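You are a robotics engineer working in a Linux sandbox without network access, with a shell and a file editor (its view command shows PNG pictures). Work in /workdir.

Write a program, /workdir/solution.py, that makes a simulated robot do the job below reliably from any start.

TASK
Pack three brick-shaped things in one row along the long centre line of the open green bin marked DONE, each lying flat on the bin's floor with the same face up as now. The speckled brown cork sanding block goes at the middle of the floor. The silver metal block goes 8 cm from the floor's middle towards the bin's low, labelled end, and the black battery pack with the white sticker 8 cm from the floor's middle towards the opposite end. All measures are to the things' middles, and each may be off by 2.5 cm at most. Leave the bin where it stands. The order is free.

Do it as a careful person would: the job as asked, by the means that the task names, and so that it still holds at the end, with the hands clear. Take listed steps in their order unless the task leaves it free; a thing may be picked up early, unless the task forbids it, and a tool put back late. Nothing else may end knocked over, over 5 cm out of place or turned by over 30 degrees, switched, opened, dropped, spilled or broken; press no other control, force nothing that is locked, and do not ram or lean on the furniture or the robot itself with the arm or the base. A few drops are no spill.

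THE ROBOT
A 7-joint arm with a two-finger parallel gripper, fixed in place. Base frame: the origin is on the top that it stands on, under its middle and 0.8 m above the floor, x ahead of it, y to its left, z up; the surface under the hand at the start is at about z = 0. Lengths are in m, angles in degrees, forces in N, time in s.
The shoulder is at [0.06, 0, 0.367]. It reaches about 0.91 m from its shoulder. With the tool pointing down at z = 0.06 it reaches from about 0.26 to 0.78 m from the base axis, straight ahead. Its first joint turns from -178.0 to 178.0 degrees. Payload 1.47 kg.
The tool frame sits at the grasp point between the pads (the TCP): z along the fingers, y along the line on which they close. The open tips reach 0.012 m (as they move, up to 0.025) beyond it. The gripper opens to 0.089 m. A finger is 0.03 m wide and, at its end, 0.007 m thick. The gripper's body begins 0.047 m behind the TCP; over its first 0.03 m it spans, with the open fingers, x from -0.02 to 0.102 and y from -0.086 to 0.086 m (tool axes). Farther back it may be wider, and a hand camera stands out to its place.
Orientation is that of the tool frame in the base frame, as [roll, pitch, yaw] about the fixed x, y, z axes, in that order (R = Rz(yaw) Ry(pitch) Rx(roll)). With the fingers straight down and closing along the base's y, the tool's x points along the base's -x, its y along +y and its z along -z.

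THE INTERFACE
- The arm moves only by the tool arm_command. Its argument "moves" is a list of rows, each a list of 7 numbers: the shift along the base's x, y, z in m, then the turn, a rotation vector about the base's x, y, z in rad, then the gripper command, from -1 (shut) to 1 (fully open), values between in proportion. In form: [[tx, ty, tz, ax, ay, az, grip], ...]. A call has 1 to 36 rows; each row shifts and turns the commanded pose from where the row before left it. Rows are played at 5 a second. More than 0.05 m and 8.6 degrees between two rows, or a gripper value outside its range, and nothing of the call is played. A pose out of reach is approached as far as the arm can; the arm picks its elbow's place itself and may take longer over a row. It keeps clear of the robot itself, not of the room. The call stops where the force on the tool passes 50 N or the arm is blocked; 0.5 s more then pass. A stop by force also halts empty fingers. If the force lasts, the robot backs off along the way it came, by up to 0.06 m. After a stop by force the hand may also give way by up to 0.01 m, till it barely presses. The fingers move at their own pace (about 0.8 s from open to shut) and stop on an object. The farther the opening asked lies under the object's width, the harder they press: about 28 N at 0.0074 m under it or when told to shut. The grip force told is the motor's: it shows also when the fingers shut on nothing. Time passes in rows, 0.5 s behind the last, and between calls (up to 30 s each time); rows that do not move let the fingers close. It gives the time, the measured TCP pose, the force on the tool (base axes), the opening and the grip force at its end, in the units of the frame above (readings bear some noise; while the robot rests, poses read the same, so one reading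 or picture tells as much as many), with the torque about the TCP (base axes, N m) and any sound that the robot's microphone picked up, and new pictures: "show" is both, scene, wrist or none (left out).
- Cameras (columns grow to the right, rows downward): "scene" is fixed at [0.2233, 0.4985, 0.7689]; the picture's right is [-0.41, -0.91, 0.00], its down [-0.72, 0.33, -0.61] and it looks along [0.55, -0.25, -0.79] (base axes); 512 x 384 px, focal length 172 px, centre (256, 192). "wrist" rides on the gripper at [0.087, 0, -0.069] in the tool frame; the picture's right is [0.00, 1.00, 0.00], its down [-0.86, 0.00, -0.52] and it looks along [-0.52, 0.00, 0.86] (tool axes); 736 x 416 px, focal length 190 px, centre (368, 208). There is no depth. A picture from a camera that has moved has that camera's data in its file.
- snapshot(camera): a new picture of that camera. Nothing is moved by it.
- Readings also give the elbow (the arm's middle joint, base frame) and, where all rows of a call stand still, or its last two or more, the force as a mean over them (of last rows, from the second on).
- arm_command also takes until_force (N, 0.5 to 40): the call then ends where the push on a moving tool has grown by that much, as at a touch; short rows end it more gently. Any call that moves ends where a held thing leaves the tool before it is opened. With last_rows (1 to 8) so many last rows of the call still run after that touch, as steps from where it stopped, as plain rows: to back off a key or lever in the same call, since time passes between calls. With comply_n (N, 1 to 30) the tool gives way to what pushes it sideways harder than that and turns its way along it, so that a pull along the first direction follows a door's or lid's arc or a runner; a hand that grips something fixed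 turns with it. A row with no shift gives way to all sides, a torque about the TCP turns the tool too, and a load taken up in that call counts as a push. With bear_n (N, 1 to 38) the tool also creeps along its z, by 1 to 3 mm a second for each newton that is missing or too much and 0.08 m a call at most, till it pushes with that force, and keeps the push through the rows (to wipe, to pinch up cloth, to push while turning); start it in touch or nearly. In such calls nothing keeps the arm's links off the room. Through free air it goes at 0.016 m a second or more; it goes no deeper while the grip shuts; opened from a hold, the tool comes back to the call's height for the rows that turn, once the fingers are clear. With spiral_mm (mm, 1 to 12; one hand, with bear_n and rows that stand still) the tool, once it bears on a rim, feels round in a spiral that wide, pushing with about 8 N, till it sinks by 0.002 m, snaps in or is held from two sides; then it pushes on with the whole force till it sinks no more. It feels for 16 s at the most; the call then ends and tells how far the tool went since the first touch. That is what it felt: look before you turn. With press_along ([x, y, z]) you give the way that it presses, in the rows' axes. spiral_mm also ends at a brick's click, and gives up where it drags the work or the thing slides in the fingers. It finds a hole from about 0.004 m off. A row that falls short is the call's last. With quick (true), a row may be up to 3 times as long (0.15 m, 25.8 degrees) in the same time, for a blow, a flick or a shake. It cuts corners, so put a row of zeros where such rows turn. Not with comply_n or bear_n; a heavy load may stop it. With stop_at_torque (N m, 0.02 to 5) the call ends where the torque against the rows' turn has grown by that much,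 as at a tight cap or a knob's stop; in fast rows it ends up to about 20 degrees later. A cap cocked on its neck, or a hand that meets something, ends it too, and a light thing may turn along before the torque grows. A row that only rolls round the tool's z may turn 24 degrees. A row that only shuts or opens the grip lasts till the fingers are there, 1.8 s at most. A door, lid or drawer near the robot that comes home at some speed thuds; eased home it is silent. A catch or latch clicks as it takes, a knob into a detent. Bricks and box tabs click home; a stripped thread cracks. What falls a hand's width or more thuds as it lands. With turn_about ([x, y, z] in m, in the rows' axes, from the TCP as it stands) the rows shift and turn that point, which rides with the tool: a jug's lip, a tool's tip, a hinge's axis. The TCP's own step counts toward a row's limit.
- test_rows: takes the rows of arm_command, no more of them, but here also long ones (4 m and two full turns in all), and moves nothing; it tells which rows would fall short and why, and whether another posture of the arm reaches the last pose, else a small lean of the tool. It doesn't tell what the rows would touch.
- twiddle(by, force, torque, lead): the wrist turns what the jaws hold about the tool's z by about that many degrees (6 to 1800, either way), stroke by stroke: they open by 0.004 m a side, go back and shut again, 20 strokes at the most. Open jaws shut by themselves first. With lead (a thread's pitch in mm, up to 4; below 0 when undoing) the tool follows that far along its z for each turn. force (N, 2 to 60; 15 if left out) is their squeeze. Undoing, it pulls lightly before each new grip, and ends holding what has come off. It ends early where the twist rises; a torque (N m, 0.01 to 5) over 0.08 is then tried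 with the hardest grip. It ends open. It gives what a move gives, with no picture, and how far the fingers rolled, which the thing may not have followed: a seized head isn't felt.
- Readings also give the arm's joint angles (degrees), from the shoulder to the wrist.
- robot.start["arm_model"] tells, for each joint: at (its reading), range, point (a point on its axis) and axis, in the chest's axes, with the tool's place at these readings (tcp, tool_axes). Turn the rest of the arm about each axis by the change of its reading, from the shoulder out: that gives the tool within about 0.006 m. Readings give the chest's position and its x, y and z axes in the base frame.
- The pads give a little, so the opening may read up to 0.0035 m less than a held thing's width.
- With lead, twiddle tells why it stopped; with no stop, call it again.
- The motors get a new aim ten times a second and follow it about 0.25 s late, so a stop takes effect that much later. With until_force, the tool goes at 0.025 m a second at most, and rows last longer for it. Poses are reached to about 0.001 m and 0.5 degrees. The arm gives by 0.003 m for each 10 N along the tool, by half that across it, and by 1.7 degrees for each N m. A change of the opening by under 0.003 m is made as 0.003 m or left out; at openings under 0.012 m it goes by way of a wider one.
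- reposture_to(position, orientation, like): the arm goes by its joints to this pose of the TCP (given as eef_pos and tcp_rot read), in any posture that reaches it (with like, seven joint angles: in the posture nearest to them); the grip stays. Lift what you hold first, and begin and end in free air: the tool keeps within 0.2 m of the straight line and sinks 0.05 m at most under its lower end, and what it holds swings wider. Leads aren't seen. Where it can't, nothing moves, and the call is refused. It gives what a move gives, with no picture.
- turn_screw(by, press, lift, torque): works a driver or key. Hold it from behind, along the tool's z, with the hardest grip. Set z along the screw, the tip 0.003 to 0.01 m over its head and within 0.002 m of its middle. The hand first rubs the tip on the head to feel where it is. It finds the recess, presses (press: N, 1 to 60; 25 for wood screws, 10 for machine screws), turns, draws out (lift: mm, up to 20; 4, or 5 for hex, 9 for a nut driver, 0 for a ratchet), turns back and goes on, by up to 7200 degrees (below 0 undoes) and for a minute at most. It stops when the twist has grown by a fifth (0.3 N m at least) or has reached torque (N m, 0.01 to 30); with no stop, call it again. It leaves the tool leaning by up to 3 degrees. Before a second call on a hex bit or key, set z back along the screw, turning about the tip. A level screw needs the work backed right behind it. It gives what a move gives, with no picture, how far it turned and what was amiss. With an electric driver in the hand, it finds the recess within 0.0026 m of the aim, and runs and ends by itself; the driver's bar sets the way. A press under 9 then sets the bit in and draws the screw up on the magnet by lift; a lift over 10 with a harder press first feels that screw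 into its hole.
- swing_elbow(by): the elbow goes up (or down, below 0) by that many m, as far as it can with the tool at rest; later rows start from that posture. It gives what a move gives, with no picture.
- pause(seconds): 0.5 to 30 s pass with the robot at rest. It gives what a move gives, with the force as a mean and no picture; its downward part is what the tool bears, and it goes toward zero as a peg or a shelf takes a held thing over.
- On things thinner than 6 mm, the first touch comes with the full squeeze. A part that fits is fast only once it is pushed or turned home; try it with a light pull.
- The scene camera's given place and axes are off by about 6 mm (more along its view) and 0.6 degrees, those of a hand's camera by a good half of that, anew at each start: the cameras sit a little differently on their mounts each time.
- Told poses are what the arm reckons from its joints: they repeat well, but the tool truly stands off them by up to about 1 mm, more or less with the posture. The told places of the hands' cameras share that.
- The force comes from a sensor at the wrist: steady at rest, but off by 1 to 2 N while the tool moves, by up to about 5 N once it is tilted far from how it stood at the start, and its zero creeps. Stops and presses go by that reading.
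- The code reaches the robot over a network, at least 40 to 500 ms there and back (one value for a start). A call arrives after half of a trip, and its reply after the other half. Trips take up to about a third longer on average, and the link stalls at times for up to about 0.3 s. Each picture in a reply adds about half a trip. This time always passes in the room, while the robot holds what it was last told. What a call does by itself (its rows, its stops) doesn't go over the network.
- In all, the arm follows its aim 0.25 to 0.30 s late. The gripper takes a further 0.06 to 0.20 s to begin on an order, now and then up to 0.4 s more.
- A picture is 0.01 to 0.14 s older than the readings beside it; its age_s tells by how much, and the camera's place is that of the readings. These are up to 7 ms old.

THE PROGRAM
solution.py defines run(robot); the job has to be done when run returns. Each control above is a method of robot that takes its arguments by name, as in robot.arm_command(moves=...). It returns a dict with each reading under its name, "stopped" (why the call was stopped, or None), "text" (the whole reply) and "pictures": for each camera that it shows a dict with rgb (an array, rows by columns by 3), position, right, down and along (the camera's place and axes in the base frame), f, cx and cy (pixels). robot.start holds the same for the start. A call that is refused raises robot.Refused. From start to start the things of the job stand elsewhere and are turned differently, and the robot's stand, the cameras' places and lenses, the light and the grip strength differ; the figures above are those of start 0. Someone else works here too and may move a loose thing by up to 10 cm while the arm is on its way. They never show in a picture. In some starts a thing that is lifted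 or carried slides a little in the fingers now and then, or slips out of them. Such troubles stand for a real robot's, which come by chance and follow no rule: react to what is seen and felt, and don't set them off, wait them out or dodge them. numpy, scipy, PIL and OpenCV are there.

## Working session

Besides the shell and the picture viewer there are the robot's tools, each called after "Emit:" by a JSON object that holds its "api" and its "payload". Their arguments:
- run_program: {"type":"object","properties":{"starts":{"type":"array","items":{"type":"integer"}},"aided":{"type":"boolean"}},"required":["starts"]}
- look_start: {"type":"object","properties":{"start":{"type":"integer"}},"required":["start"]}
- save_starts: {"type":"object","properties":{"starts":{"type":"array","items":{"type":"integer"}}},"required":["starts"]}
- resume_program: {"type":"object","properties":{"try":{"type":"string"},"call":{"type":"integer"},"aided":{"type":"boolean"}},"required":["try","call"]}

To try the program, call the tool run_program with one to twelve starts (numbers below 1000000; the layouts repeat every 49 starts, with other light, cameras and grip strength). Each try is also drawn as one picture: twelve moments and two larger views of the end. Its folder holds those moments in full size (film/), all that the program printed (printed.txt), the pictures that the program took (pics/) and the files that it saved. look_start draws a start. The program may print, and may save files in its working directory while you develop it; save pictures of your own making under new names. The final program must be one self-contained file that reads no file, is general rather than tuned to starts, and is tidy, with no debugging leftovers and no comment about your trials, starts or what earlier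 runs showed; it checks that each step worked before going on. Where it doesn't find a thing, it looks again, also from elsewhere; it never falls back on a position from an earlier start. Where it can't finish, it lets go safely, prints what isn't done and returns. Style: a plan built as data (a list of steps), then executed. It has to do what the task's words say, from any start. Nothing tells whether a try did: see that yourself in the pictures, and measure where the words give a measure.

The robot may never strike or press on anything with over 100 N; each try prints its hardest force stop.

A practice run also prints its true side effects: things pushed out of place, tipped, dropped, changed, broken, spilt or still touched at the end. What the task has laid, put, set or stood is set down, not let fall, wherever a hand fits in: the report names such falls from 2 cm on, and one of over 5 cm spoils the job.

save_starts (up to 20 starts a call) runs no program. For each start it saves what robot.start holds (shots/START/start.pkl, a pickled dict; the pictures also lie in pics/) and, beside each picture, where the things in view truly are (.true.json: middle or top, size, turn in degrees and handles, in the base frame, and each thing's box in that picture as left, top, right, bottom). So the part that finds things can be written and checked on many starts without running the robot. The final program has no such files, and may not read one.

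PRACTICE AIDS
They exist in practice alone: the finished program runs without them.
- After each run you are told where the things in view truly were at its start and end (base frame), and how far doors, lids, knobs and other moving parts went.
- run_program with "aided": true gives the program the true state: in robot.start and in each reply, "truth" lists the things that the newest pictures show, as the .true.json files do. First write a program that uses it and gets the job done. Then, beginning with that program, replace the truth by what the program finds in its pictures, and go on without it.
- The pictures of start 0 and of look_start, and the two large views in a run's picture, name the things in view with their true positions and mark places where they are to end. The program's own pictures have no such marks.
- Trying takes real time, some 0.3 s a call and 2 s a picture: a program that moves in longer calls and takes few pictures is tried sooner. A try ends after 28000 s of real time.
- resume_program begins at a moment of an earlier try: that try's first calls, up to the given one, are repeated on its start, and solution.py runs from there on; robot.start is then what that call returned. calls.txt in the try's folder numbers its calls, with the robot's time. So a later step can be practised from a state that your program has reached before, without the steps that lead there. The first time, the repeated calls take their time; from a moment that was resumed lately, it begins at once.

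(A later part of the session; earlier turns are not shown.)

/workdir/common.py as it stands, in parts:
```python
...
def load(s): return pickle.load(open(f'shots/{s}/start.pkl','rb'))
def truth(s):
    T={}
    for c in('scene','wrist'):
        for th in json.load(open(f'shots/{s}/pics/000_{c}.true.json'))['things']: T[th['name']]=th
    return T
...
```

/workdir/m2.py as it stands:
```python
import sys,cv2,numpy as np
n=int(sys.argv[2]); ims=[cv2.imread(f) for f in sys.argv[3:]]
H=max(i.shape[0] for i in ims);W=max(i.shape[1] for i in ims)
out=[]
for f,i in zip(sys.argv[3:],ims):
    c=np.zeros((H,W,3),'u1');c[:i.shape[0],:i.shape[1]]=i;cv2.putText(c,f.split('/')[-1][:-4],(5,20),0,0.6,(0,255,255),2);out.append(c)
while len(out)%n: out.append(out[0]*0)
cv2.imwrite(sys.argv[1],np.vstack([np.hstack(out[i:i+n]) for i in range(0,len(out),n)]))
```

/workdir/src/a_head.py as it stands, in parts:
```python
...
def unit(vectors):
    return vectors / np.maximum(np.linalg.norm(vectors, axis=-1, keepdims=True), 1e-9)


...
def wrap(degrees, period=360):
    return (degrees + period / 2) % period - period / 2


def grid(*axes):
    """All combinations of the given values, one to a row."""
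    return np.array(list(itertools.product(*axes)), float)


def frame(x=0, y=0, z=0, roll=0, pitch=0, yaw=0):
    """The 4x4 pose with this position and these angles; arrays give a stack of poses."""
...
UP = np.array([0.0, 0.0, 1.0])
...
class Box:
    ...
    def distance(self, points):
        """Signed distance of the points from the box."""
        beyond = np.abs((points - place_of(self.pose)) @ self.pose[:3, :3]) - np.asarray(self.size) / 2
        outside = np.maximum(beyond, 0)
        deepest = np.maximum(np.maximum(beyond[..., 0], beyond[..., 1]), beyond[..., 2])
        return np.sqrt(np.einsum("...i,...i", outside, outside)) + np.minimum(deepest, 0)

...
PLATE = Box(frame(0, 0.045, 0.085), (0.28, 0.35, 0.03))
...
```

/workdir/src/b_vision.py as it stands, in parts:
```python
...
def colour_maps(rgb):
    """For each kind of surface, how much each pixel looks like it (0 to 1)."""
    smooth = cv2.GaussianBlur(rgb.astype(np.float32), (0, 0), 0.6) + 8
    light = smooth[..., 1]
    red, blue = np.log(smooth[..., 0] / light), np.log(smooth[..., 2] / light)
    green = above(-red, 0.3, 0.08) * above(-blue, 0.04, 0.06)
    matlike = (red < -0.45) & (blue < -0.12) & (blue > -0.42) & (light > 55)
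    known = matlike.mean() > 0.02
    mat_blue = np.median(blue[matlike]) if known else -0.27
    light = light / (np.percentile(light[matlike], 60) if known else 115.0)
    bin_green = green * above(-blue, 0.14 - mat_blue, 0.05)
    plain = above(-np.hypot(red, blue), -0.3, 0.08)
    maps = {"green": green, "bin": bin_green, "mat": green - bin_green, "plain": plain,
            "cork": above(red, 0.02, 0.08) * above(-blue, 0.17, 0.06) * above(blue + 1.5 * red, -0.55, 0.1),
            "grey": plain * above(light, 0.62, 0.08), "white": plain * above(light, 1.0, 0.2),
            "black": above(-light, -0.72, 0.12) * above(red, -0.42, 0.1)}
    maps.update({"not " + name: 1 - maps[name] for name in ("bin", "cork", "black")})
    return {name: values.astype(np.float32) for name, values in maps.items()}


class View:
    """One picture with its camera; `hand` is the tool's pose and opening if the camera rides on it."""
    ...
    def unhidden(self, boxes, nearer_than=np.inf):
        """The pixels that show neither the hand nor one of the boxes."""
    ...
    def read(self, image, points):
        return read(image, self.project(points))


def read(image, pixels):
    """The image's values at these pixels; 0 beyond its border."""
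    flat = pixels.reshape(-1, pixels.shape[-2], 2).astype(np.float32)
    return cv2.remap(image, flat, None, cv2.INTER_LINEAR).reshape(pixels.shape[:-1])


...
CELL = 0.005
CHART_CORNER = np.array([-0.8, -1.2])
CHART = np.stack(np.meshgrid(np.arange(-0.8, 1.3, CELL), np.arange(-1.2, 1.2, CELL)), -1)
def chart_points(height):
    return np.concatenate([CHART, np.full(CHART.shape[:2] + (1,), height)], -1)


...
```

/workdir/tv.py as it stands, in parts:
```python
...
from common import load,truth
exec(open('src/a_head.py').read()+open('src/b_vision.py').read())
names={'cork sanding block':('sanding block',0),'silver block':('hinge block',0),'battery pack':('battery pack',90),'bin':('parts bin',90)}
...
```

View /workdir/start0/pics/000_scene.png

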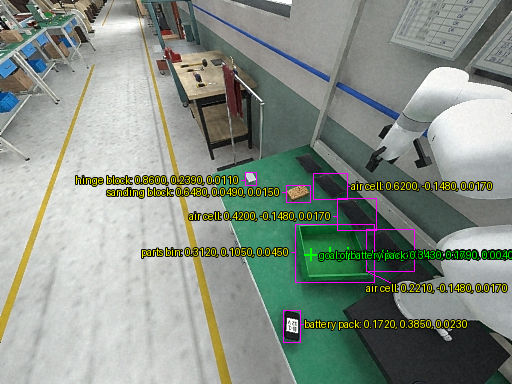

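View /workdir/start0/pics/000_wrist.png

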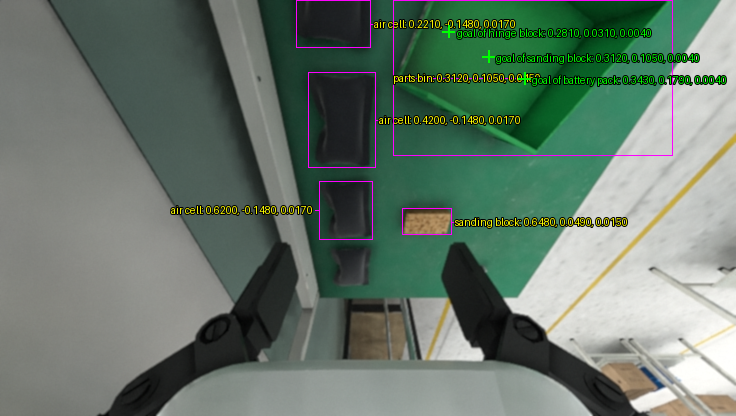

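```bash
cd /workdir; cat summ.py; python -c "
from common import *
import numpy as np
for s in range(49):
    T=truth(s);d=load(s)
    o='%2d'%s
    for n in('parts bin','sanding block','hinge block','battery pack'):
        if n in T:
            c=T[n]['centre'];o+=' | (%5.2f,%5.2f) R%.2f y%4.0f'%(c[0],c[1],np.hypot(c[0]-.06,c[1]),T[n]['yaw'])
        else:o+=' | '+' '*24
    print(o, np.round(d['eef_pos'],2), [n for n in T if n not in('parts bin','sanding block','hinge block','battery pack')] if s<3 else '')
"; cat shots/0/pics/000_scene.true.json | head -c 1500; python -c "
import pickle;d=pickle.load(open('/workdir/shots/0/start.pkl','rb'));print(d.keys()); print(d['pictures']['wrist'].keys())"
```

```text
import pickle,json,glob,sys
import numpy as np
for s in sorted(int(p.split('/')[1]) for p in glob.glob('shots/*')):
    if s>52: continue
    d=pickle.load(open(f'shots/{s}/start.pkl','rb'))
    T={}
    for c in('scene','wrist'):
        for th in json.load(open(f'shots/{s}/pics/000_{c}.true.json'))['things']: T[th['name']]=th
    o='%2d '%s
    for n in('sanding block','hinge block','battery pack','parts bin'):
        if n not in T: o+=' | %-4s  --'%n[:4]+' '*22;continue
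        c=T[n]['centre'];az=np.degrees(np.arctan2(c[1],c[0]-.06))
        o+=' | %s %5.2f %5.2f R%.2f rel%4d'%(n[:3],c[0],c[1],np.hypot(c[0]-.06,c[1]),(T[n]['yaw']-az+90)%180-90)
    print(o)
 0 | ( 0.31, 0.10) R0.27 y -23 | ( 0.65, 0.05) R0.59 y  90 | ( 0.86, 0.24) R0.83 y   0 | ( 0.17, 0.39) R0.40 y  56 [ 0.45 -0.1   0.34] ['riveted parts bin', 'air cell']
 1 | ( 0.27,-0.25) R0.33 y -82 | ( 0.10,-0.58) R0.58 y   0 | ( 0.27,-0.59) R0.63 y -90 | ( 0.17, 0.18) R0.21 y  16 [ 0.45 -0.11  0.33] ['riveted parts bin']
 2 | ( 0.41, 0.27) R0.44 y  71 | ( 0.68, 0.06) R0.62 y  90 | ( 0.65, 0.24) R0.64 y   0 | ( 0.10, 0.28) R0.28 y -22 [0.46 0.08 0.37] ['riveted parts bin']
 3 | ( 0.52,-0.02) R0.46 y -86 | ( 0.33, 0.08) R0.28 y -90 | ( 0.22,-0.16) R0.23 y 180 | ( 0.56,-0.28) R0.57 y 132 [ 0.46 -0.07  0.28] 
 4 |                          | ( 0.26,-0.12) R0.23 y-135 | ( 0.10,-0.26) R0.26 y 135 | ( 0.25,-0.59) R0.62 y-177 [ 0.24 -0.34  0.37] 
 5 | ( 0.39, 0.07) R0.34 y 109 | ( 0.79, 0.09) R0.73 y  90 | ( 0.67, 0.24) R0.66 y   0 | ( 0.01, 0.27) R0.28 y 126 [ 0.46 -0.07  0.29] 
 6 | ( 0.42, 0.20) R0.41 y -20 | ( 0.83,-0.00) R0.78 y  90 | ( 0.80, 0.21) R0.77 y   0 | ( 0.23, 0.30) R0.34 y 100 [0.42 0.33 0.33] 
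 7 | ( 0.25,-0.34) R0.39 y -93 | ( 0.26,-0.00) R0.20 y-135 | ( 0.03,-0.20) R0.21 y 135 | ( 0.57,-0.54) R0.74 y  36 [ 0.45 -0.12  0.28] 
 8 | ( 0.37, 0.26) R0.40 y-168 | ( 0.77, 0.10) R0.72 y  90 | ( 0.59, 0.19) R0.57 y   0 | ( 0.08, 0.34) R0.34 y -46 [ 0.46 -0.04  0.28] 
 9 | ( 0.37,-0.21) R0.37 y-118 | ( 0.55,-0.51) R0.71 y  45 | ( 0.60,-0.39) R0.66 y -45 | ( 0.29, 0.16) R0.28 y -89 [ 0.33 -0.17  0.29] 
10 | ( 0.28, 0.01) R0.22 y-175 | ( 0.83,-0.07) R0.78 y  90 | ( 0.86, 0.03) R0.80 y   0 | ( 0.39, 0.24) R0.41 y 119 [0.48 0.21 0.28] 
11 | ( 0.35, 0.26) R0.39 y  12 | ( 0.07,-0.18) R0.18 y -45 | ( 0.35,-0.12) R0.31 y-135 | ( 0.55, 0.13) R0.50 y  -6 [0.21 0.32 0.35] 
12 | ( 0.41,-0.12) R0.37 y -87 | ( 0.10,-0.21) R0.22 y -90 | ( 0.14,-0.34) R0.34 y 180 | ( 0.77,-0.19) R0.73 y -37 [0.4  0.13 0.38] 
13 | ( 0.33,-0.33) R0.43 y 140 | ( 0.61,-0.31) R0.64 y  45 | ( 0.57,-0.17) R0.54 y -45 | ( 0.29, 0.06) R0.24 y -27 [ 0.48 -0.23  0.27] 
14 | ( 0.15,-0.35) R0.37 y 122 | ( 0.04,-0.73) R0.73 y   0 | ( 0.15,-0.62) R0.63 y -90 | ( 0.25, 0.04) R0.20 y  37 [ 0.27 -0.45  0.32] 
15 | ( 0.22,-0.40) R0.43 y-174 | ( 0.13,-0.80) R0.80 y   0 | ( 0.39,-0.78) R0.85 y -90 | ( 0.17,-0.08) R0.14 y   9 [ 0.47 -0.22  0.29] 
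16 | ( 0.11, 0.33) R0.34 y -19 | ( 0.16,-0.17) R0.20 y   0 | ( 0.28,-0.24) R0.33 y -90 | ( 0.35, 0.47) R0.55 y-130 [0.06 0.36 0.33] 
17 | ( 0.32,-0.19) R0.32 y  53 | ( 0.60,-0.44) R0.70 y  45 | ( 0.75,-0.30) R0.75 y -45 | ( 0.28, 0.04) R0.22 y 160 [ 0.37 -0.26  0.3 ] 
18 | ( 0.24, 0.35) R0.40 y  44 | ( 0.08,-0.23) R0.23 y   0 | ( 0.30,-0.28) R0.37 y -90 | ( 0.28, 0.57) R0.62 y -31 [0.12 0.45 0.35] 
19 | ( 0.26,-0.20) R0.28 y  78 | ( 0.46,-0.46) R0.61 y  45 | ( 0.56,-0.40) R0.64 y -45 | ( 0.22, 0.20) R0.26 y 118 [0.15 0.02 0.19] 
20 | ( 0.38,-0.02) R0.32 y-159 | ( 0.89, 0.12) R0.84 y  90 | ( 0.67, 0.20) R0.64 y   0 | ( 0.30, 0.24) R0.34 y-100 [ 0.45 -0.12  0.33] 
21 |                          | ( 0.26,-0.03) R0.21 y -90 | ( 0.01,-0.19) R0.20 y 180 | ( 0.69,-0.14) R0.65 y  -7 [ 0.23 -0.47  0.29] 
22 | ( 0.29, 0.08) R0.25 y  20 | ( 0.55, 0.12) R0.51 y  90 | ( 0.80, 0.30) R0.80 y   0 | ( 0.07, 0.29) R0.29 y-173 [0.22 0.4  0.28] 
23 | ( 0.21,-0.38) R0.41 y  56 | ( 0.10,-0.73) R0.73 y   0 | ( 0.31,-0.64) R0.69 y -90 | ( 0.33, 0.08) R0.28 y  81 [ 0.42 -0.19  0.31] 
24 | ( 0.41,-0.14) R0.37 y -50 | ( 0.44,-0.37) R0.54 y  45 | ( 0.58,-0.19) R0.56 y -45 | ( 0.30, 0.12) R0.27 y 172 [ 0.36 -0.22  0.3 ] 
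25 | ( 0.24, 0.42) R0.46 y-176 | ( 0.02, 0.30) R0.31 y -45 | ( 0.30, 0.20) R0.32 y-135 | ( 0.57, 0.37) R0.63 y -30 [0.23 0.32 0.35] 
26 |                          | ( 0.28, 0.07) R0.23 y -45 | ( 0.38,-0.12) R0.34 y-135 | ( 0.64, 0.36) R0.68 y 120 [0.28 0.35 0.35] 
27 | ( 0.44,-0.24) R0.44 y -78 | ( 0.24, 0.04) R0.18 y -90 | ( 0.08,-0.18) R0.18 y 180 | ( 0.70,-0.13) R0.65 y-133 [ 0.46 -0.01  0.28] 
28 | ( 0.37, 0.14) R0.34 y -34 | ( 0.73, 0.36) R0.76 y 135 | ( 0.58, 0.52) R0.74 y  45 | ( 0.22, 0.36) R0.40 y  20 [0.33 0.29 0.33] 
29 | ( 0.28,-0.32) R0.39 y  83 | ( 0.13,-0.58) R0.58 y   0 | ( 0.26,-0.63) R0.66 y -90 | ( 0.26, 0.05) R0.21 y 177 [ 0.29 -0.32  0.35] 
30 | ( 0.28, 0.24) R0.33 y -17 | ( 0.76, 0.01) R0.70 y  90 | ( 0.66, 0.18) R0.63 y   0 | ( 0.06, 0.33) R0.33 y 134 [0.12 0.35 0.32] 
31 | ( 0.32, 0.06) R0.26 y  65 | ( 0.82, 0.19) R0.78 y  90 | ( 0.72, 0.21) R0.70 y   0 | ( 0.43, 0.37) R0.52 y -72 [0.2  0.34 0.33] 
32 | ( 0.03,-0.33) R0.33 y-180 | ( 0.10,-0.70) R0.70 y   0 | ( 0.30,-0.51) R0.56 y -90 | ( 0.32, 0.03) R0.26 y 162 [ 0.2  -0.35  0.32] 
33 | ( 0.40, 0.09) R0.35 y-126 | (-0.06, 0.20) R0.23 y -90 |                          | ( 0.28,-0.15) R0.27 y-154 [ 0.43 -0.22  0.35] 
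34 | ( 0.39,-0.29) R0.44 y 150 | ( 0.27,-0.09) R0.23 y-135 | ( 0.11,-0.26) R0.26 y 135 | ( 0.59,-0.63) R0.83 y  14 [ 0.33 -0.41  0.37] 
35 | ( 0.32, 0.20) R0.32 y 157 | ( 0.62, 0.13) R0.57 y  90 | ( 0.65, 0.36) R0.69 y   0 | (-0.01, 0.25) R0.26 y-151 [0.46 0.04 0.32] 
36 | ( 0.31,-0.39) R0.46 y  11 | ( 0.06,-0.20) R0.21 y-135 | ( 0.05,-0.33) R0.33 y 135 | ( 0.48,-0.70) R0.82 y -53 [-0.04 -0.46  0.28] 
37 | ( 0.34, 0.20) R0.35 y -26 | ( 0.55,-0.02) R0.49 y  90 | ( 0.66, 0.23) R0.65 y   0 | ( 0.01, 0.31) R0.31 y  79 [0.27 0.42 0.34] 
38 | ( 0.19,-0.39) R0.41 y  -5 | ( 0.09,-0.63) R0.63 y   0 | ( 0.15,-0.82) R0.82 y -90 | ( 0.21,-0.10) R0.19 y-115 [ 0.19 -0.41  0.3 ] 
39 | ( 0.07,-0.31) R0.31 y -71 | ( 0.08,-0.73) R0.73 y   0 | ( 0.35,-0.66) R0.72 y -90 | ( 0.22, 0.09) R0.18 y  73 [-0.04 -0.42  0.36] 
40 | ( 0.10,-0.30) R0.30 y-100 | ( 0.22,-0.69) R0.70 y   0 | ( 0.33,-0.56) R0.62 y -90 | ( 0.32,-0.17) R0.31 y 136 [ 0.04 -0.52  0.33] 
41 | ( 0.32, 0.21) R0.34 y  87 | ( 0.59, 0.05) R0.53 y  90 | ( 0.78, 0.19) R0.74 y   0 | ( 0.36, 0.37) R0.48 y  -8 [0.42 0.33 0.35] 
42 | ( 0.30,-0.13) R0.27 y  90 | ( 0.58,-0.20) R0.56 y  90 | ( 0.61,-0.09) R0.56 y   0 | ( 0.29, 0.14) R0.27 y 160 [ 0.23 -0.3   0.28] 
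43 | ( 0.04, 0.39) R0.39 y-180 | ( 0.06,-0.18) R0.18 y   0 | ( 0.20,-0.15) R0.21 y -90 | ( 0.20, 0.48) R0.50 y -94 [0.13 0.42 0.34] 
44 | ( 0.49,-0.19) R0.47 y 121 | ( 0.75,-0.44) R0.82 y  45 | ( 0.83,-0.29) R0.82 y -45 | ( 0.27,-0.04) R0.22 y-127 [0.46 0.06 0.29] 
45 | ( 0.35,-0.20) R0.35 y 149 | ( 0.51,-0.35) R0.57 y  45 | ( 0.52,-0.09) R0.47 y -45 | ( 0.27, 0.06) R0.22 y   6 [ 0.4  -0.18  0.37] 
46 | ( 0.23,-0.24) R0.29 y -76 | ( 0.10,-0.56) R0.57 y   0 | ( 0.32,-0.59) R0.64 y -90 | ( 0.17, 0.19) R0.22 y   2 [ 0.45 -0.09  0.29] 
47 | ( 0.58,-0.03) R0.52 y  52 | ( 0.22,-0.12) R0.20 y -90 | ( 0.12,-0.15) R0.16 y 180 | ( 0.59,-0.25) R0.59 y -70 [0.38 0.02 0.37] 
48 | ( 0.10,-0.39) R0.39 y -63 | ( 0.03,-0.68) R0.68 y   0 | ( 0.13,-0.65) R0.66 y -90 | ( 0.16,-0.13) R0.17 y -12 [ 0.19 -0.39  0.34] 
{"time_s": 0.0, "things": [{"name": "sanding block", "centre": [0.648, 0.049, 0.015], "size": [0.11, 0.062, 0.03], "yaw": 90.0, "tilt": 0, "foot_top_z": [0.0, 0.03], "box": [286, 185, 310, 202]}, {"name": "riveted parts bin", "top": [0.312, 0.105, 0.004], "size": [0.184, 0.244], "yaw": -23.0}, {"name": "hinge block", "centre": [0.86, 0.239, 0.011], "size": [0.07, 0.045, 0.022], "yaw": 0.0, "tilt": 0, "foot_top_z": [0.0, 0.022], "box": [245, 172, 256, 185]}, {"name": "battery pack", "centre": [0.172, 0.385, 0.023], "size": [0.05, 0.075, 0.045], "yaw": 56.0, "tilt": 0, "foot_top_z": [0.0, 0.045], "box": [283, 310, 300, 342]}, {"name": "air cell", "centre": [0.42, -0.148, 0.017], "corners": [[0.345, -0.087, 0.015], [0.344, -0.204, 0.014], [0.491, -0.211, 0.014], [0.502, -0.095, 0.015]], "top_z": 0.038, "box": [337, 198, 376, 230]}, {"name": "air cell", "centre": [0.62, -0.148, 0.017], "corners": [[0.696, -0.088, 0.015], [0.539, -0.095, 0.015], [0.55, -0.21, 0.014], [0.696, -0.204, 0.014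]], "top_z": 0.038, "box": [313, 173, 347, 199]}, {"name": "air cell", "centre": [0.221, -0.148, 0.017], "corners": [[0.147, -0.085, 0.015], [0.143, -0.202, 0.014], [0.289, -0.213, 0.014], [0.303, -0.097, 0.015]], "top_z": 0.038, "box": [366, 229, 414, 271]}, {"name": "parts bin", "centre": [0.312, 0.105, 0.045], "size": [0.2, 0.26, 0.09], "yaw": -23.0, "tilt": 0, "foot_top_z": [0.0, 0.09], "box": [295, 224, 374, 282]}]}dict_keys(['stopped', 'text', 'time_s', 'eef_pos', 'tcp_rot', 'force', 'torque', 'gripper_width', 'finger_force', 'joint angles', 'elbow', 'chest position', 'chest axes', 'pictures', 'arm_model'])
dict_keys(['position', 'right', 'down', 'along', 'f', 'cx', 'cy', 'age_s', 'rgb'])
```

```bash
cd /workdir; python m2.py v/a.png 3 shots/{1,4,11,15,16,28,33,36,47}/pics/000_scene.png
```

```text
(no output)
```

View /workdir/v/a.png

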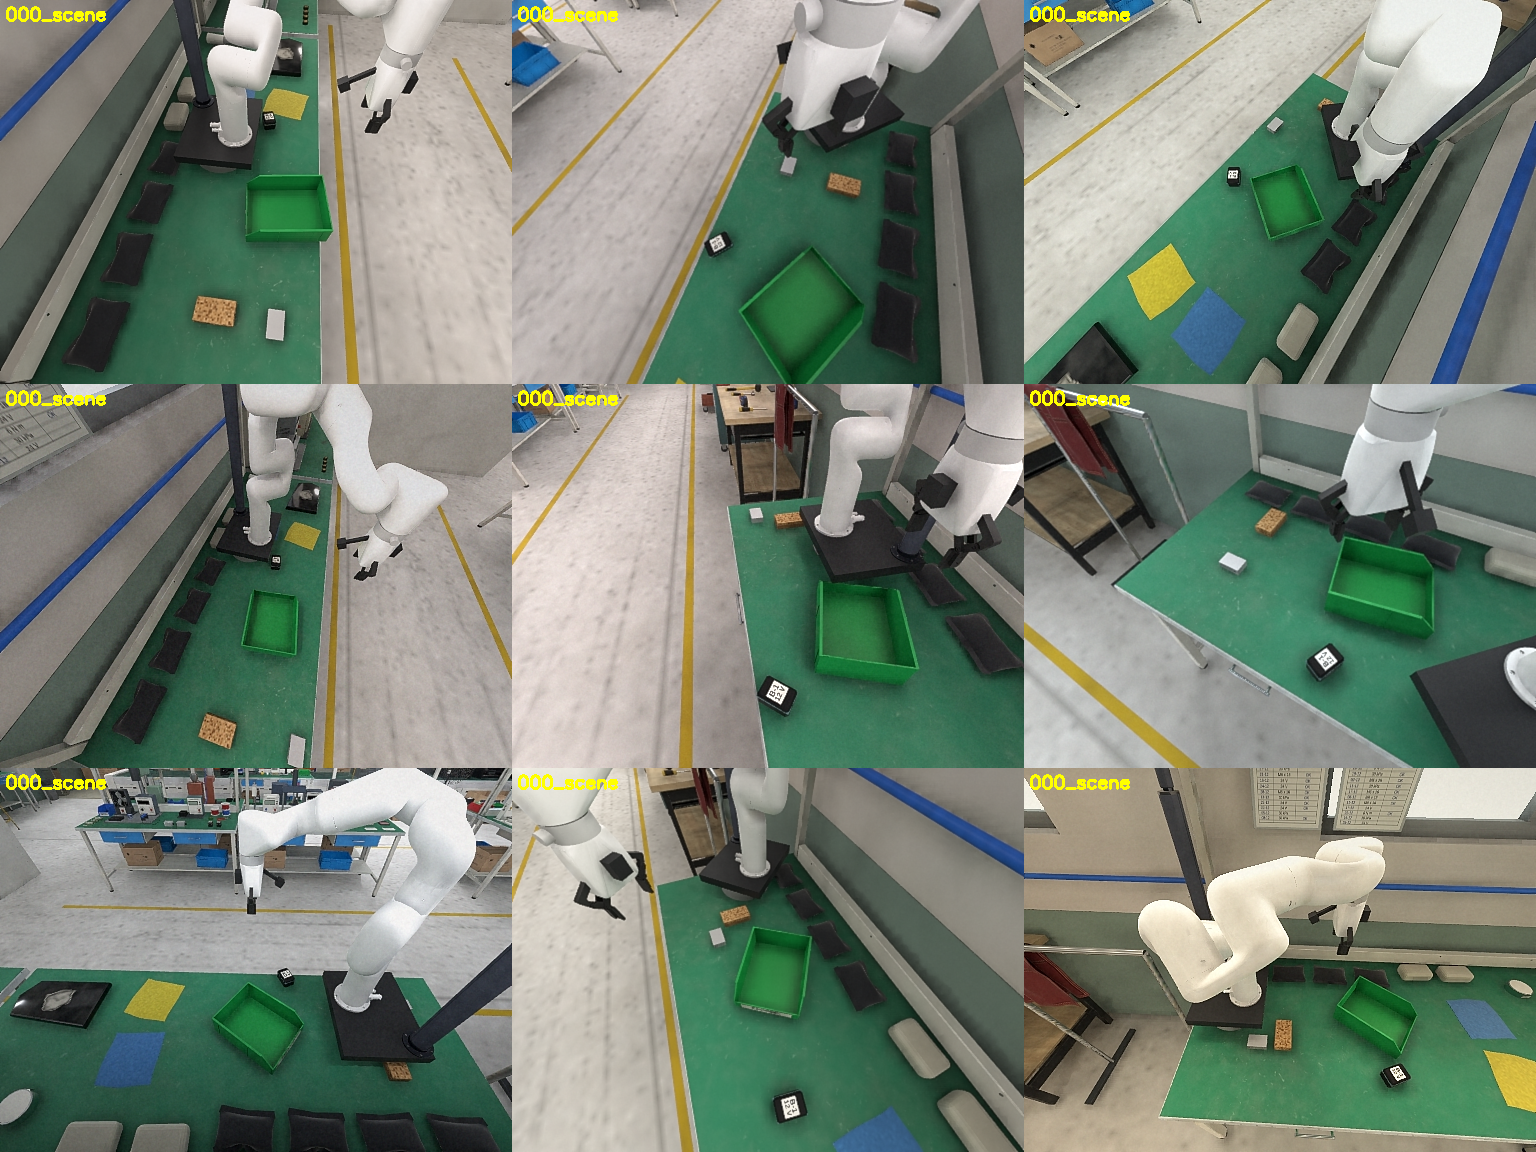

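```bash
cd /workdir; cat > src/c_room.py <<'EOF'
WALL_SETBACK, CLUTTER_HEIGHT = 0.07, 0.05


def distance_to(cells):
    return cv2.distanceTransform((~cells).astype(np.uint8), cv2.DIST_L2, 5) * CELL


def without_slivers(cells, width):
    return distance_to(distance_to(~cells) > width / 2) <= width / 2


class Bench:
    """What the pictures have shown of the bench: its mat, the clutter on it and the wall behind it."""

    def __init__(self):
        self.mat, self.plain, self.searched = (np.zeros(CHART.shape[:2], bool) for _ in range(3))
        self.wall_normal, self.wall_length, self.wall_offset = UP, 0.25, np.inf
        self.inside = self.clutter_gap = np.ones(CHART.shape[:2], np.float32)

    def note(self, view, boxes):
        points = chart_points(0)
        ranges = np.linalg.norm(points - view.eye, axis=-1)
        shown = (view.read(view.unhidden(boxes), points) > 0.9) & (ranges < 2.4 * view.eye[2])
        self.mat |= without_slivers(shown & (view.read(view.maps["mat"], points) > 0.7), 0.015)
        if view.hand:
            self.searched |= shown & (ranges < 0.55)
            self.plain |= shown & (view.read(view.maps["plain"], points) > 0.5)
        top = without_slivers(self.mat, 0.06)
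        top = self.mat & (distance_to(top) < 0.2) | (np.linalg.norm(CHART, axis=-1) < 0.1)
        border = cv2.convexHull(cv2.findNonZero(top.astype(np.uint8)))
        covered = cv2.fillConvexPoly(np.zeros(top.shape, np.uint8), border, 1) > 0
        self.inside = distance_to(~covered) - distance_to(covered)
        self.find_wall(view, cv2.approxPolyDP(border, 3, True)[:, 0] * CELL + CHART_CORNER)
        self.wall_offset = np.max(CHART[covered] @ self.wall_normal[:2]) + WALL_SETBACK
        known = np.min([box.distance(points) for box in boxes if abs(box.pose[2, 3]) < 0.06] + [ranges], 0) < 0.02
        self.clutter_gap = distance_to(without_slivers(self.plain & ~self.mat & ~known & covered, 0.025))

    def find_wall(self, view, corners):
        """Takes for the wall the longest border beyond which the view shows something dark, not the bright floor."""
        for start, end in zip(corners, np.roll(corners, -1, 0)):
            normal = unit(np.cross(np.append(end - start, 0), UP))
            points = np.concatenate([np.linspace(np.append(start, z), np.append(end, z), 40) for z in (0.12, 0.15, 0.18)])
            points += WALL_SETBACK * normal
            dark = view.read((1 - view.maps["white"]) * (1 - view.maps["bin"]) * view.unhidden([]), points).mean()
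            bright = view.read(view.maps["white"] * view.unhidden([]), points).mean()
            length = np.linalg.norm(end - start) * (dark - bright)
            if length > self.wall_length and (points[0] - view.eye) @ normal > 0:
                self.wall_normal, self.wall_length = normal, length
EOF
cat > tb.py <<'EOF'
import sys,time
from common import load,truth
exec(open('src/a_head.py').read()+open('src/b_vision.py').read()+open('src/c_room.py').read())
ims=[]
for s in range(int(sys.argv[1]),int(sys.argv[2])):
    d=load(s);T=truth(s);t0=time.time()
    w=View(d['pictures']['wrist'],(frame(*d['eef_pos'],*d['tcp_rot']),d['gripper_width']))
    v=View(d['pictures']['scene'])
    b=Bench();o='%2d'%s
    for x in(v,w):
        b.note(x,[PLATE])
        o+=' | len %.2f err %5.1f off %.3f'%(b.wall_length,wrap(np.degrees(np.arctan2(b.wall_normal[1],b.wall_normal[0]))-T['sanding block']['yaw']+180),b.wall_offset)
    a=np.radians(T['sanding block']['yaw']-180);n=np.array([np.cos(a),np.sin(a)])
    cells=[t for t in __import__('json').load(open(f'shots/{s}/pics/000_scene.true.json'))['things'] if t['name']=='air cell']
    print(o,'true %.3f'%(np.mean([np.array(c['centre'][:2])@n for c in cells])+.18) if cells else '', '%.1fs'%(time.time()-t0))
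    im=np.zeros(CHART.shape[:2]+(3,),'u1');im[b.inside>0]=60;im[b.mat]=(0,160,0);im[b.clutter_gap==0]=(0,0,255)
    im[abs(CHART@b.wall_normal[:2]-b.wall_offset)<.005]=255
    cv2.putText(im,str(s),(10,30),0,1,(0,255,255),2);ims.append(cv2.resize(im,None,fx=.5,fy=.5,interpolation=cv2.INTER_AREA))
while len(ims)%9: ims.append(ims[0]*0)
cv2.imwrite('v/a.png',np.vstack([np.hstack(ims[i:i+9]) for i in range(0,len(ims),9)]))
EOF
python tb.py 0 54
```

```text
 0 | len 0.59 err   0.3 off 0.334 | len 0.59 err   0.3 off 0.339 true 0.328 0.2s
 1 | len 0.63 err  -0.3 off 0.391 | len 0.63 err  -0.3 off 0.391  0.1s
 2 | len 0.29 err  90.4 off 1.012 | len 0.29 err  90.4 off 1.012  0.1s
 3 | len 0.40 err -90.0 off 1.365 | len 0.40 err -90.0 off 1.365 true 0.378 0.1s
 4 | len 0.45 err  -0.5 off 0.483 | len 0.45 err  -0.5 off 0.508  0.1s
 5 | len 0.47 err  -0.2 off 0.400 | len 0.47 err  -0.2 off 0.400 true 0.378 0.1s
 6 | len 0.54 err  91.7 off 1.165 | len 0.54 err  91.7 off 1.204  0.1s
 7 | len 0.46 err  -1.3 off 0.594 | len 0.46 err  -1.3 off 0.599 true 0.578 0.1s
 8 | len 0.59 err   0.0 off 0.375 | len 0.59 err   0.0 off 0.380 true 0.378 0.1s
 9 | len 0.46 err   0.6 off 0.377 | len 0.46 err   0.6 off 0.387 true 0.378 0.1s
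10 | len 0.49 err  88.7 off 1.099 | len 0.49 err  88.7 off 1.131  0.1s
11 | len 0.67 err   0.0 off 0.392 | len 0.67 err   0.0 off 0.392 true 0.378 0.1s
12 | len 0.68 err   0.3 off 0.352 | len 0.68 err   0.3 off 0.384 true 0.378 0.1s
13 | len 0.25 err 135.0 off 0.070 | len 0.25 err 135.0 off 0.070  0.1s
14 | len 0.25 err -180.0 off 0.070 | len 0.25 err -180.0 off 0.070  0.1s
15 | len 0.69 err  -0.8 off 0.329 | len 0.69 err  -0.8 off 0.329  0.1s
16 | len 0.31 err  90.7 off 0.409 | len 0.31 err  90.7 off 0.416 true 0.378 0.1s
17 | len 0.45 err  -0.4 off 0.353 | len 0.45 err  -0.4 off 0.353 true 0.328 0.1s
18 | len 0.33 err  90.0 off 0.490 | len 0.33 err  90.0 off 0.510  0.1s
19 | len 0.25 err 135.0 off 0.070 | len 0.25 err 135.0 off 0.070 true 0.379 0.1s
20 | len 0.41 err  88.9 off 1.153 | len 0.41 err  88.9 off 1.174 true 0.428 0.1s
21 | len 0.26 err  -0.4 off 0.375 | len 0.26 err  -0.4 off 0.375  0.1s
22 | len 0.63 err   0.0 off 0.360 | len 0.63 err   0.0 off 0.405  0.1s
23 | len 0.25 err -180.0 off 0.070 | len 0.25 err -180.0 off 0.070  0.1s
24 | len 0.27 err  88.4 off 1.035 | len 0.27 err  88.4 off 1.035 true 0.378 0.1s
25 | len 0.53 err   0.0 off 0.597 | len 0.53 err   0.0 off 0.597  0.1s
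26 | len 0.25 err -135.0 off 0.070 | len 0.25 err -135.0 off 0.070 true 0.378 0.1s
27 | len 0.36 err  -1.4 off 0.406 | len 0.36 err  -1.4 off 0.406 true 0.378 0.1s
28 | len 0.52 err  89.7 off 1.100 | len 0.52 err  89.7 off 1.135  0.1s
29 | len 0.52 err   1.2 off 0.403 | len 0.52 err   1.2 off 0.403  0.1s
30 | len 0.70 err  -0.9 off 0.373 | len 0.70 err  -0.9 off 0.382  0.1s
31 | len 0.83 err   1.3 off 0.344 | len 0.83 err   1.3 off 0.352  0.1s
32 | len 0.72 err  -0.3 off 0.393 | len 0.72 err  -0.3 off 0.393  0.1s
33 | len 0.25 err -90.0 off 0.070 | len 0.25 err -90.0 off 0.070  0.1s
34 | len 0.63 err  -1.2 off 0.614 | len 0.63 err  -1.2 off 0.614  0.1s
35 | len 0.52 err  90.4 off 1.022 | len 0.52 err  90.4 off 1.022 true 0.378 0.1s
36 | len 0.77 err  -0.2 off 0.393 | len 0.77 err  -0.2 off 0.394  0.1s
37 | len 0.45 err -90.0 off 0.870 | len 0.45 err -90.0 off 0.870  0.1s
38 | len 0.31 err  -1.0 off 0.391 | len 0.31 err  -1.0 off 0.391  0.1s
39 | len 0.25 err -180.0 off 0.070 | len 0.25 err -180.0 off 0.070 true 0.378 0.1s
40 | len 0.42 err  -0.3 off 0.377 | len 0.42 err  -0.3 off 0.377 true 0.378 0.1s
41 | len 0.46 err  -0.4 off 0.336 | len 0.46 err  -0.4 off 0.339  0.1s
42 | len 0.61 err   0.2 off 0.571 | len 0.61 err   0.2 off 0.587 true 0.578 0.1s
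43 | len 0.25 err -180.0 off 0.070 | len 0.25 err -180.0 off 0.070  0.1s
44 | len 0.92 err   0.0 off 0.342 | len 0.92 err   0.0 off 0.342  0.1s
45 | len 0.34 err  87.6 off 1.025 | len 0.34 err  87.6 off 1.030  0.1s
46 | len 1.14 err   0.4 off 0.398 | len 1.14 err   0.4 off 0.398  0.1s
47 | len 0.76 err   0.0 off 0.380 | len 0.76 err   0.0 off 0.385 true 0.378 0.1s
48 | len 0.34 err  -1.7 off 0.369 | len 0.34 err  -1.7 off 0.369  0.1s
49 | len 0.54 err  89.6 off 1.046 | len 0.54 err  89.6 off 1.049  0.1s
50 | len 0.25 err -180.0 off 0.070 | len 0.25 err -180.0 off 0.070  0.1s
51 | len 0.52 err  -0.7 off 0.398 | len 0.52 err  -0.7 off 0.398  0.1s
52 | len 0.46 err   0.0 off 0.370 | len 0.46 err   0.0 off 0.385 true 0.378 0.1s
53 | len 0.73 err   0.7 off 0.483 | len 0.73 err   0.7 off 0.486 true 0.478 0.1s
```

View /workdir/v/a.png

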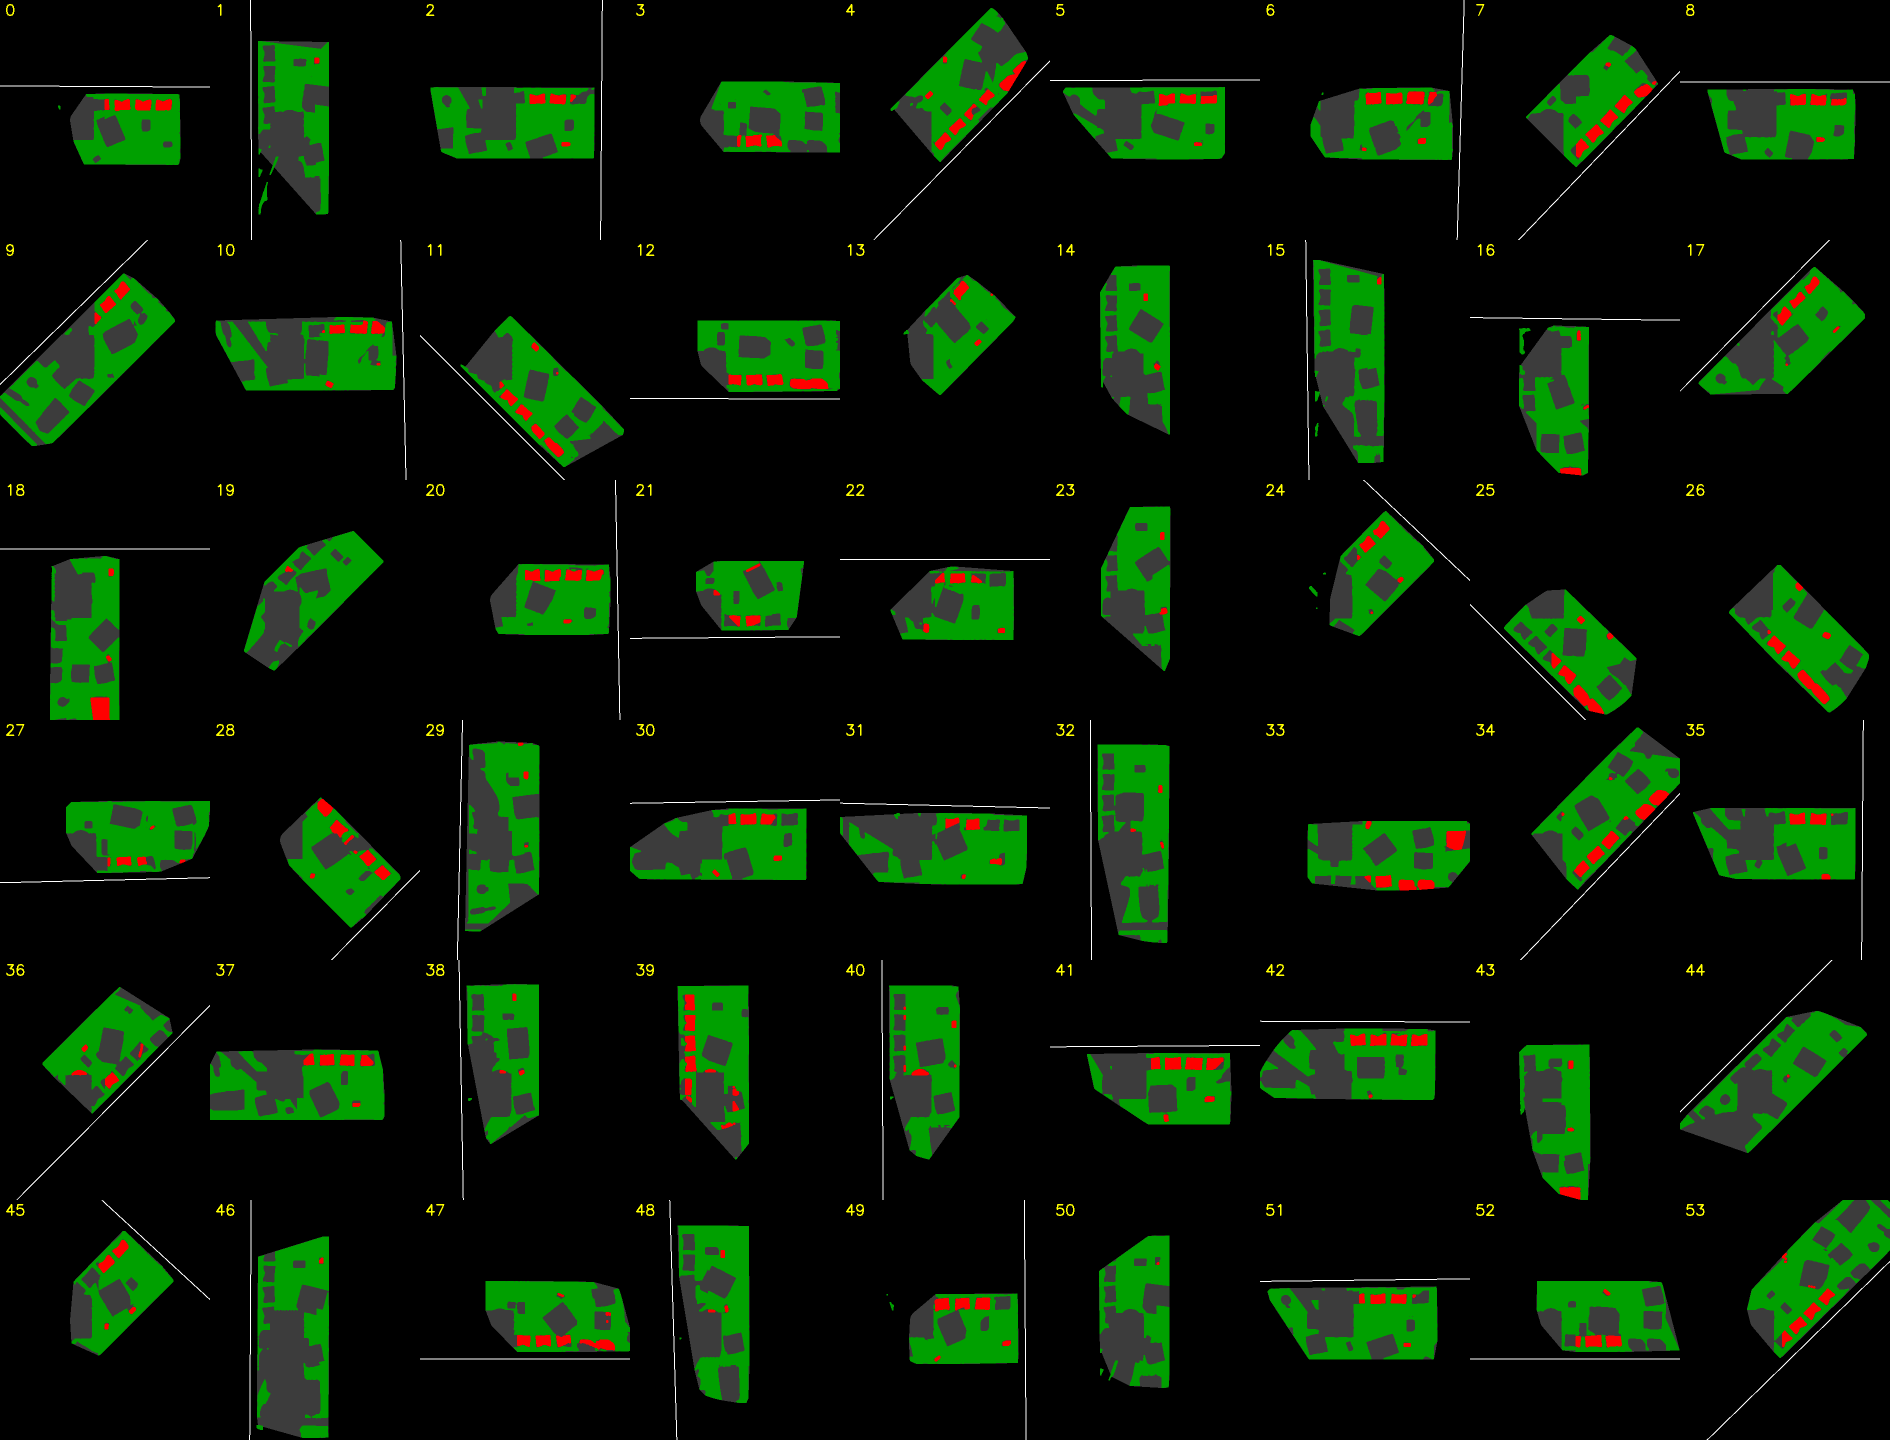

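```bash
cd /workdir; python - <<'EOF'
s=open('src/c_room.py').read()
a=s.index('    def find_wall')
s=s[:a]+'''    def find_wall(self, view, corners):
        """The wall runs along that long side beyond which the pictures are darker; the aisle's floor is bright."""
        normals = frame(yaw=np.arange(0, 180, 0.5))[:, :3, 0]
        normal = normals[np.argmin(np.ptp(corners @ normals[:, :2].T, axis=0))]
        clear = view.unhidden([PLATE])
        for side in (normal, -normal):
            along = np.cross(side, UP)
            spread_out = corners @ along[:2]
            points = grid(np.linspace(spread_out.min(), spread_out.max(), 30), [np.max(corners @ side[:2]) + WALL_SETBACK],
                          (0.11, 0.15, 0.19)) @ [along, side, UP]
            in_front = (points[0] - view.eye) @ side > 0
            self.darker_side += side * (view.read((1.3 - view.maps["light"]) * clear, points).mean() if in_front else -1)
        self.wall_normal = normal * np.sign(normal @ self.darker_side)
        self.wall_offset = np.max(corners @ self.wall_normal[:2]) + WALL_SETBACK
'''
s=s.replace("self.wall_normal, self.wall_length, self.wall_offset = UP, 0.25, np.inf","self.darker_side, self.wall_normal, self.wall_offset = np.zeros(3), UP, np.inf")
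s=s.replace("""cv2.approxPolyDP(border, 3, True)[:, 0] * CELL + CHART_CORNER)
        self.wall_offset = np.max(CHART[covered] @ self.wall_normal[:2]) + WALL_SETBACK
""","""border[:, 0] * CELL + CHART_CORNER)
""")
open('src/c_room.py','w').write(s)
s=open('src/b_vision.py').read()
s=s.replace('''"mat": green - bin_green, "plain": plain,''','''"mat": green - bin_green, "plain": plain, "light": np.minimum(light, 2),''')
open('src/b_vision.py','w').write(s)
EOF
sed -i 's/b.wall_length/np.linalg.norm(b.darker_side)/' tb.py; python tb.py 0 60
```

```text
 0 | len 0.36 err   0.5 off 0.335 | len 0.66 err   0.5 off 0.339 true 0.328 0.2s
 1 | len 0.50 err   0.0 off 0.390 | len 0.52 err   0.0 off 0.390  0.2s
 2 | len 1.12 err   0.0 off 0.400 | len 1.37 err   0.0 off 0.400  0.1s
 3 | len 1.26 err   0.5 off 0.384 | len 1.38 err   0.0 off 0.390 true 0.378 0.1s
 4 | len 0.63 err   0.0 off 0.477 | len 0.93 err  -0.5 off 0.507  0.1s
 5 | len 1.38 err   0.0 off 0.400 | len 1.55 err   0.0 off 0.400 true 0.378 0.1s
 6 | len 1.04 err   1.0 off 0.389 | len 1.25 err   0.0 off 0.395  0.1s
 7 | len 1.36 err  -0.5 off 0.585 | len 1.46 err  -0.5 off 0.588 true 0.578 0.1s
 8 | len 1.37 err   0.0 off 0.375 | len 1.56 err   0.0 off 0.380 true 0.378 0.1s
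 9 | len 1.28 err   0.5 off 0.375 | len 1.33 err   0.0 off 0.381 true 0.378 0.1s
10 | len 1.18 err   0.0 off 0.465 | len 1.27 err   0.0 off 0.500  0.1s
11 | len 0.65 err   0.0 off 0.392 | len 0.85 err   0.0 off 0.392 true 0.378 0.1s
12 | len 1.34 err   0.0 off 0.355 | len 1.57 err   0.0 off 0.385 true 0.378 0.1s
13 | len 1.09 err  -0.5 off 0.381 | len 1.18 err  -0.5 off 0.381  0.1s
14 | len 0.24 err  -0.5 off 0.365 | len 0.38 err   0.0 off 0.370  0.1s
15 | len 0.78 err  -0.5 off 0.331 | len 0.88 err  -0.5 off 0.331  0.1s
16 | len 0.26 err   0.0 off 0.380 | len 0.47 err   0.0 off 0.380 true 0.378 0.1s
17 | len 1.30 err   0.0 off 0.353 | len 1.32 err   0.0 off 0.353 true 0.328 0.1s
18 | len 0.30 err   0.5 off 0.362 | len 0.51 err   0.0 off 0.370  0.1s
19 | len 0.44 err   0.0 off 0.381 | len 0.45 err   0.0 off 0.381 true 0.379 0.1s
20 | len 1.32 err   0.5 off 0.432 | len 1.60 err   0.0 off 0.430 true 0.428 0.1s
21 | len 1.15 err   0.0 off 0.370 | len 2.17 err   0.0 off 0.370  0.1s
22 | len 1.35 err   0.0 off 0.360 | len 1.39 err   0.0 off 0.405  0.1s
23 | len 0.33 err   0.0 off 0.360 | len 0.45 err   0.0 off 0.360  0.1s
24 | len 1.11 err   0.0 off 0.381 | len 1.23 err   0.0 off 0.385 true 0.378 0.1s
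25 | len 0.61 err  -1.0 off 0.599 | len 0.86 err  -0.5 off 0.597  0.1s
26 | len 0.45 err   0.0 off 0.392 | len 0.66 err   0.0 off 0.392 true 0.378 0.1s
27 | len 1.40 err  -0.5 off 0.398 | len 1.50 err   0.0 off 0.395 true 0.378 0.1s
28 | len 1.25 err   0.0 off 0.604 | len 1.56 err   0.0 off 0.604  0.1s
29 | len 0.37 err   1.0 off 0.404 | len 0.58 err   1.0 off 0.404  0.1s
30 | len 1.23 err   0.0 off 0.385 | len 1.40 err   0.0 off 0.385  0.1s
31 | len 0.11 err   1.0 off 0.340 | len 0.23 err   0.0 off 0.340  0.1s
32 | len 0.05 err -180.0 off 0.455 | len 0.08 err   0.0 off 0.395  0.1s
33 | len 0.58 err   0.0 off 0.540 | len 0.67 err   0.0 off 0.570  0.1s
34 | len 1.41 err  -1.0 off 0.612 | len 1.68 err  -1.0 off 0.612  0.1s
35 | len 1.24 err   0.0 off 0.390 | len 1.44 err   0.0 off 0.390 true 0.378 0.2s
36 | len 0.46 err   0.0 off 0.392 | len 0.51 err   0.0 off 0.392  0.1s
37 | len 1.14 err   0.0 off 0.365 | len 1.26 err   0.0 off 0.375  0.1s
38 | len 0.15 err  -1.0 off 0.389 | len 0.36 err   0.0 off 0.405  0.1s
39 | len 0.21 err  -1.0 off 0.379 | len 0.28 err  -1.0 off 0.379 true 0.378 0.1s
40 | len 0.29 err   0.0 off 0.380 | len 0.39 err   0.0 off 0.380 true 0.378 0.1s
41 | len 0.33 err   0.0 off 0.340 | len 0.58 err   0.0 off 0.340  0.1s
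42 | len 1.46 err   0.5 off 0.573 | len 1.56 err   0.5 off 0.589 true 0.578 0.1s
43 | len 0.17 err  -1.0 off 0.375 | len 0.37 err  -1.0 off 0.375  0.1s
44 | len 0.58 err   0.5 off 0.337 | len 0.71 err   0.5 off 0.337  0.1s
45 | len 1.21 err  -0.5 off 0.391 | len 1.52 err   0.0 off 0.399  0.1s
46 | len 0.62 err   0.0 off 0.400 | len 0.66 err   0.0 off 0.400  0.1s
47 | len 1.30 err   0.5 off 0.377 | len 1.56 err   0.0 off 0.385 true 0.378 0.1s
48 | len 0.21 err  -2.0 off 0.364 | len 0.41 err  -1.5 off 0.370  0.1s
49 | len 1.37 err  -0.5 off 0.327 | len 1.56 err  -0.5 off 0.329  0.1s
50 | len 0.20 err   0.0 off 0.380 | len 0.22 err   0.0 off 0.380  0.1s
51 | len 1.33 err  -0.5 off 0.397 | len 1.53 err  -0.5 off 0.397  0.1s
52 | len 1.31 err   0.0 off 0.370 | len 1.46 err   0.0 off 0.385 true 0.378 0.1s
53 | len 0.35 err   0.5 off 0.483 | len 0.50 err   0.5 off 0.484 true 0.478 0.1s
54 | len 1.32 err   0.0 off 0.390 | len 1.56 err   0.0 off 0.390 true 0.378 0.1s
55 | len 1.17 err   0.0 off 0.415 | len 1.38 err   0.0 off 0.415 true 0.378 0.1s
56 | len 0.40 err   0.5 off 0.564 | len 0.65 err   0.0 off 0.576  0.1s
57 | len 1.33 err   0.0 off 0.380 | len 1.55 err   0.0 off 0.390  0.1s
58 | len 1.04 err  -0.5 off 0.384 | len 1.16 err  -0.5 off 0.384 true 0.378 0.1s
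59 | len 1.29 err   0.5 off 0.499 | len 1.36 err   0.5 off 0.499  0.1s
```

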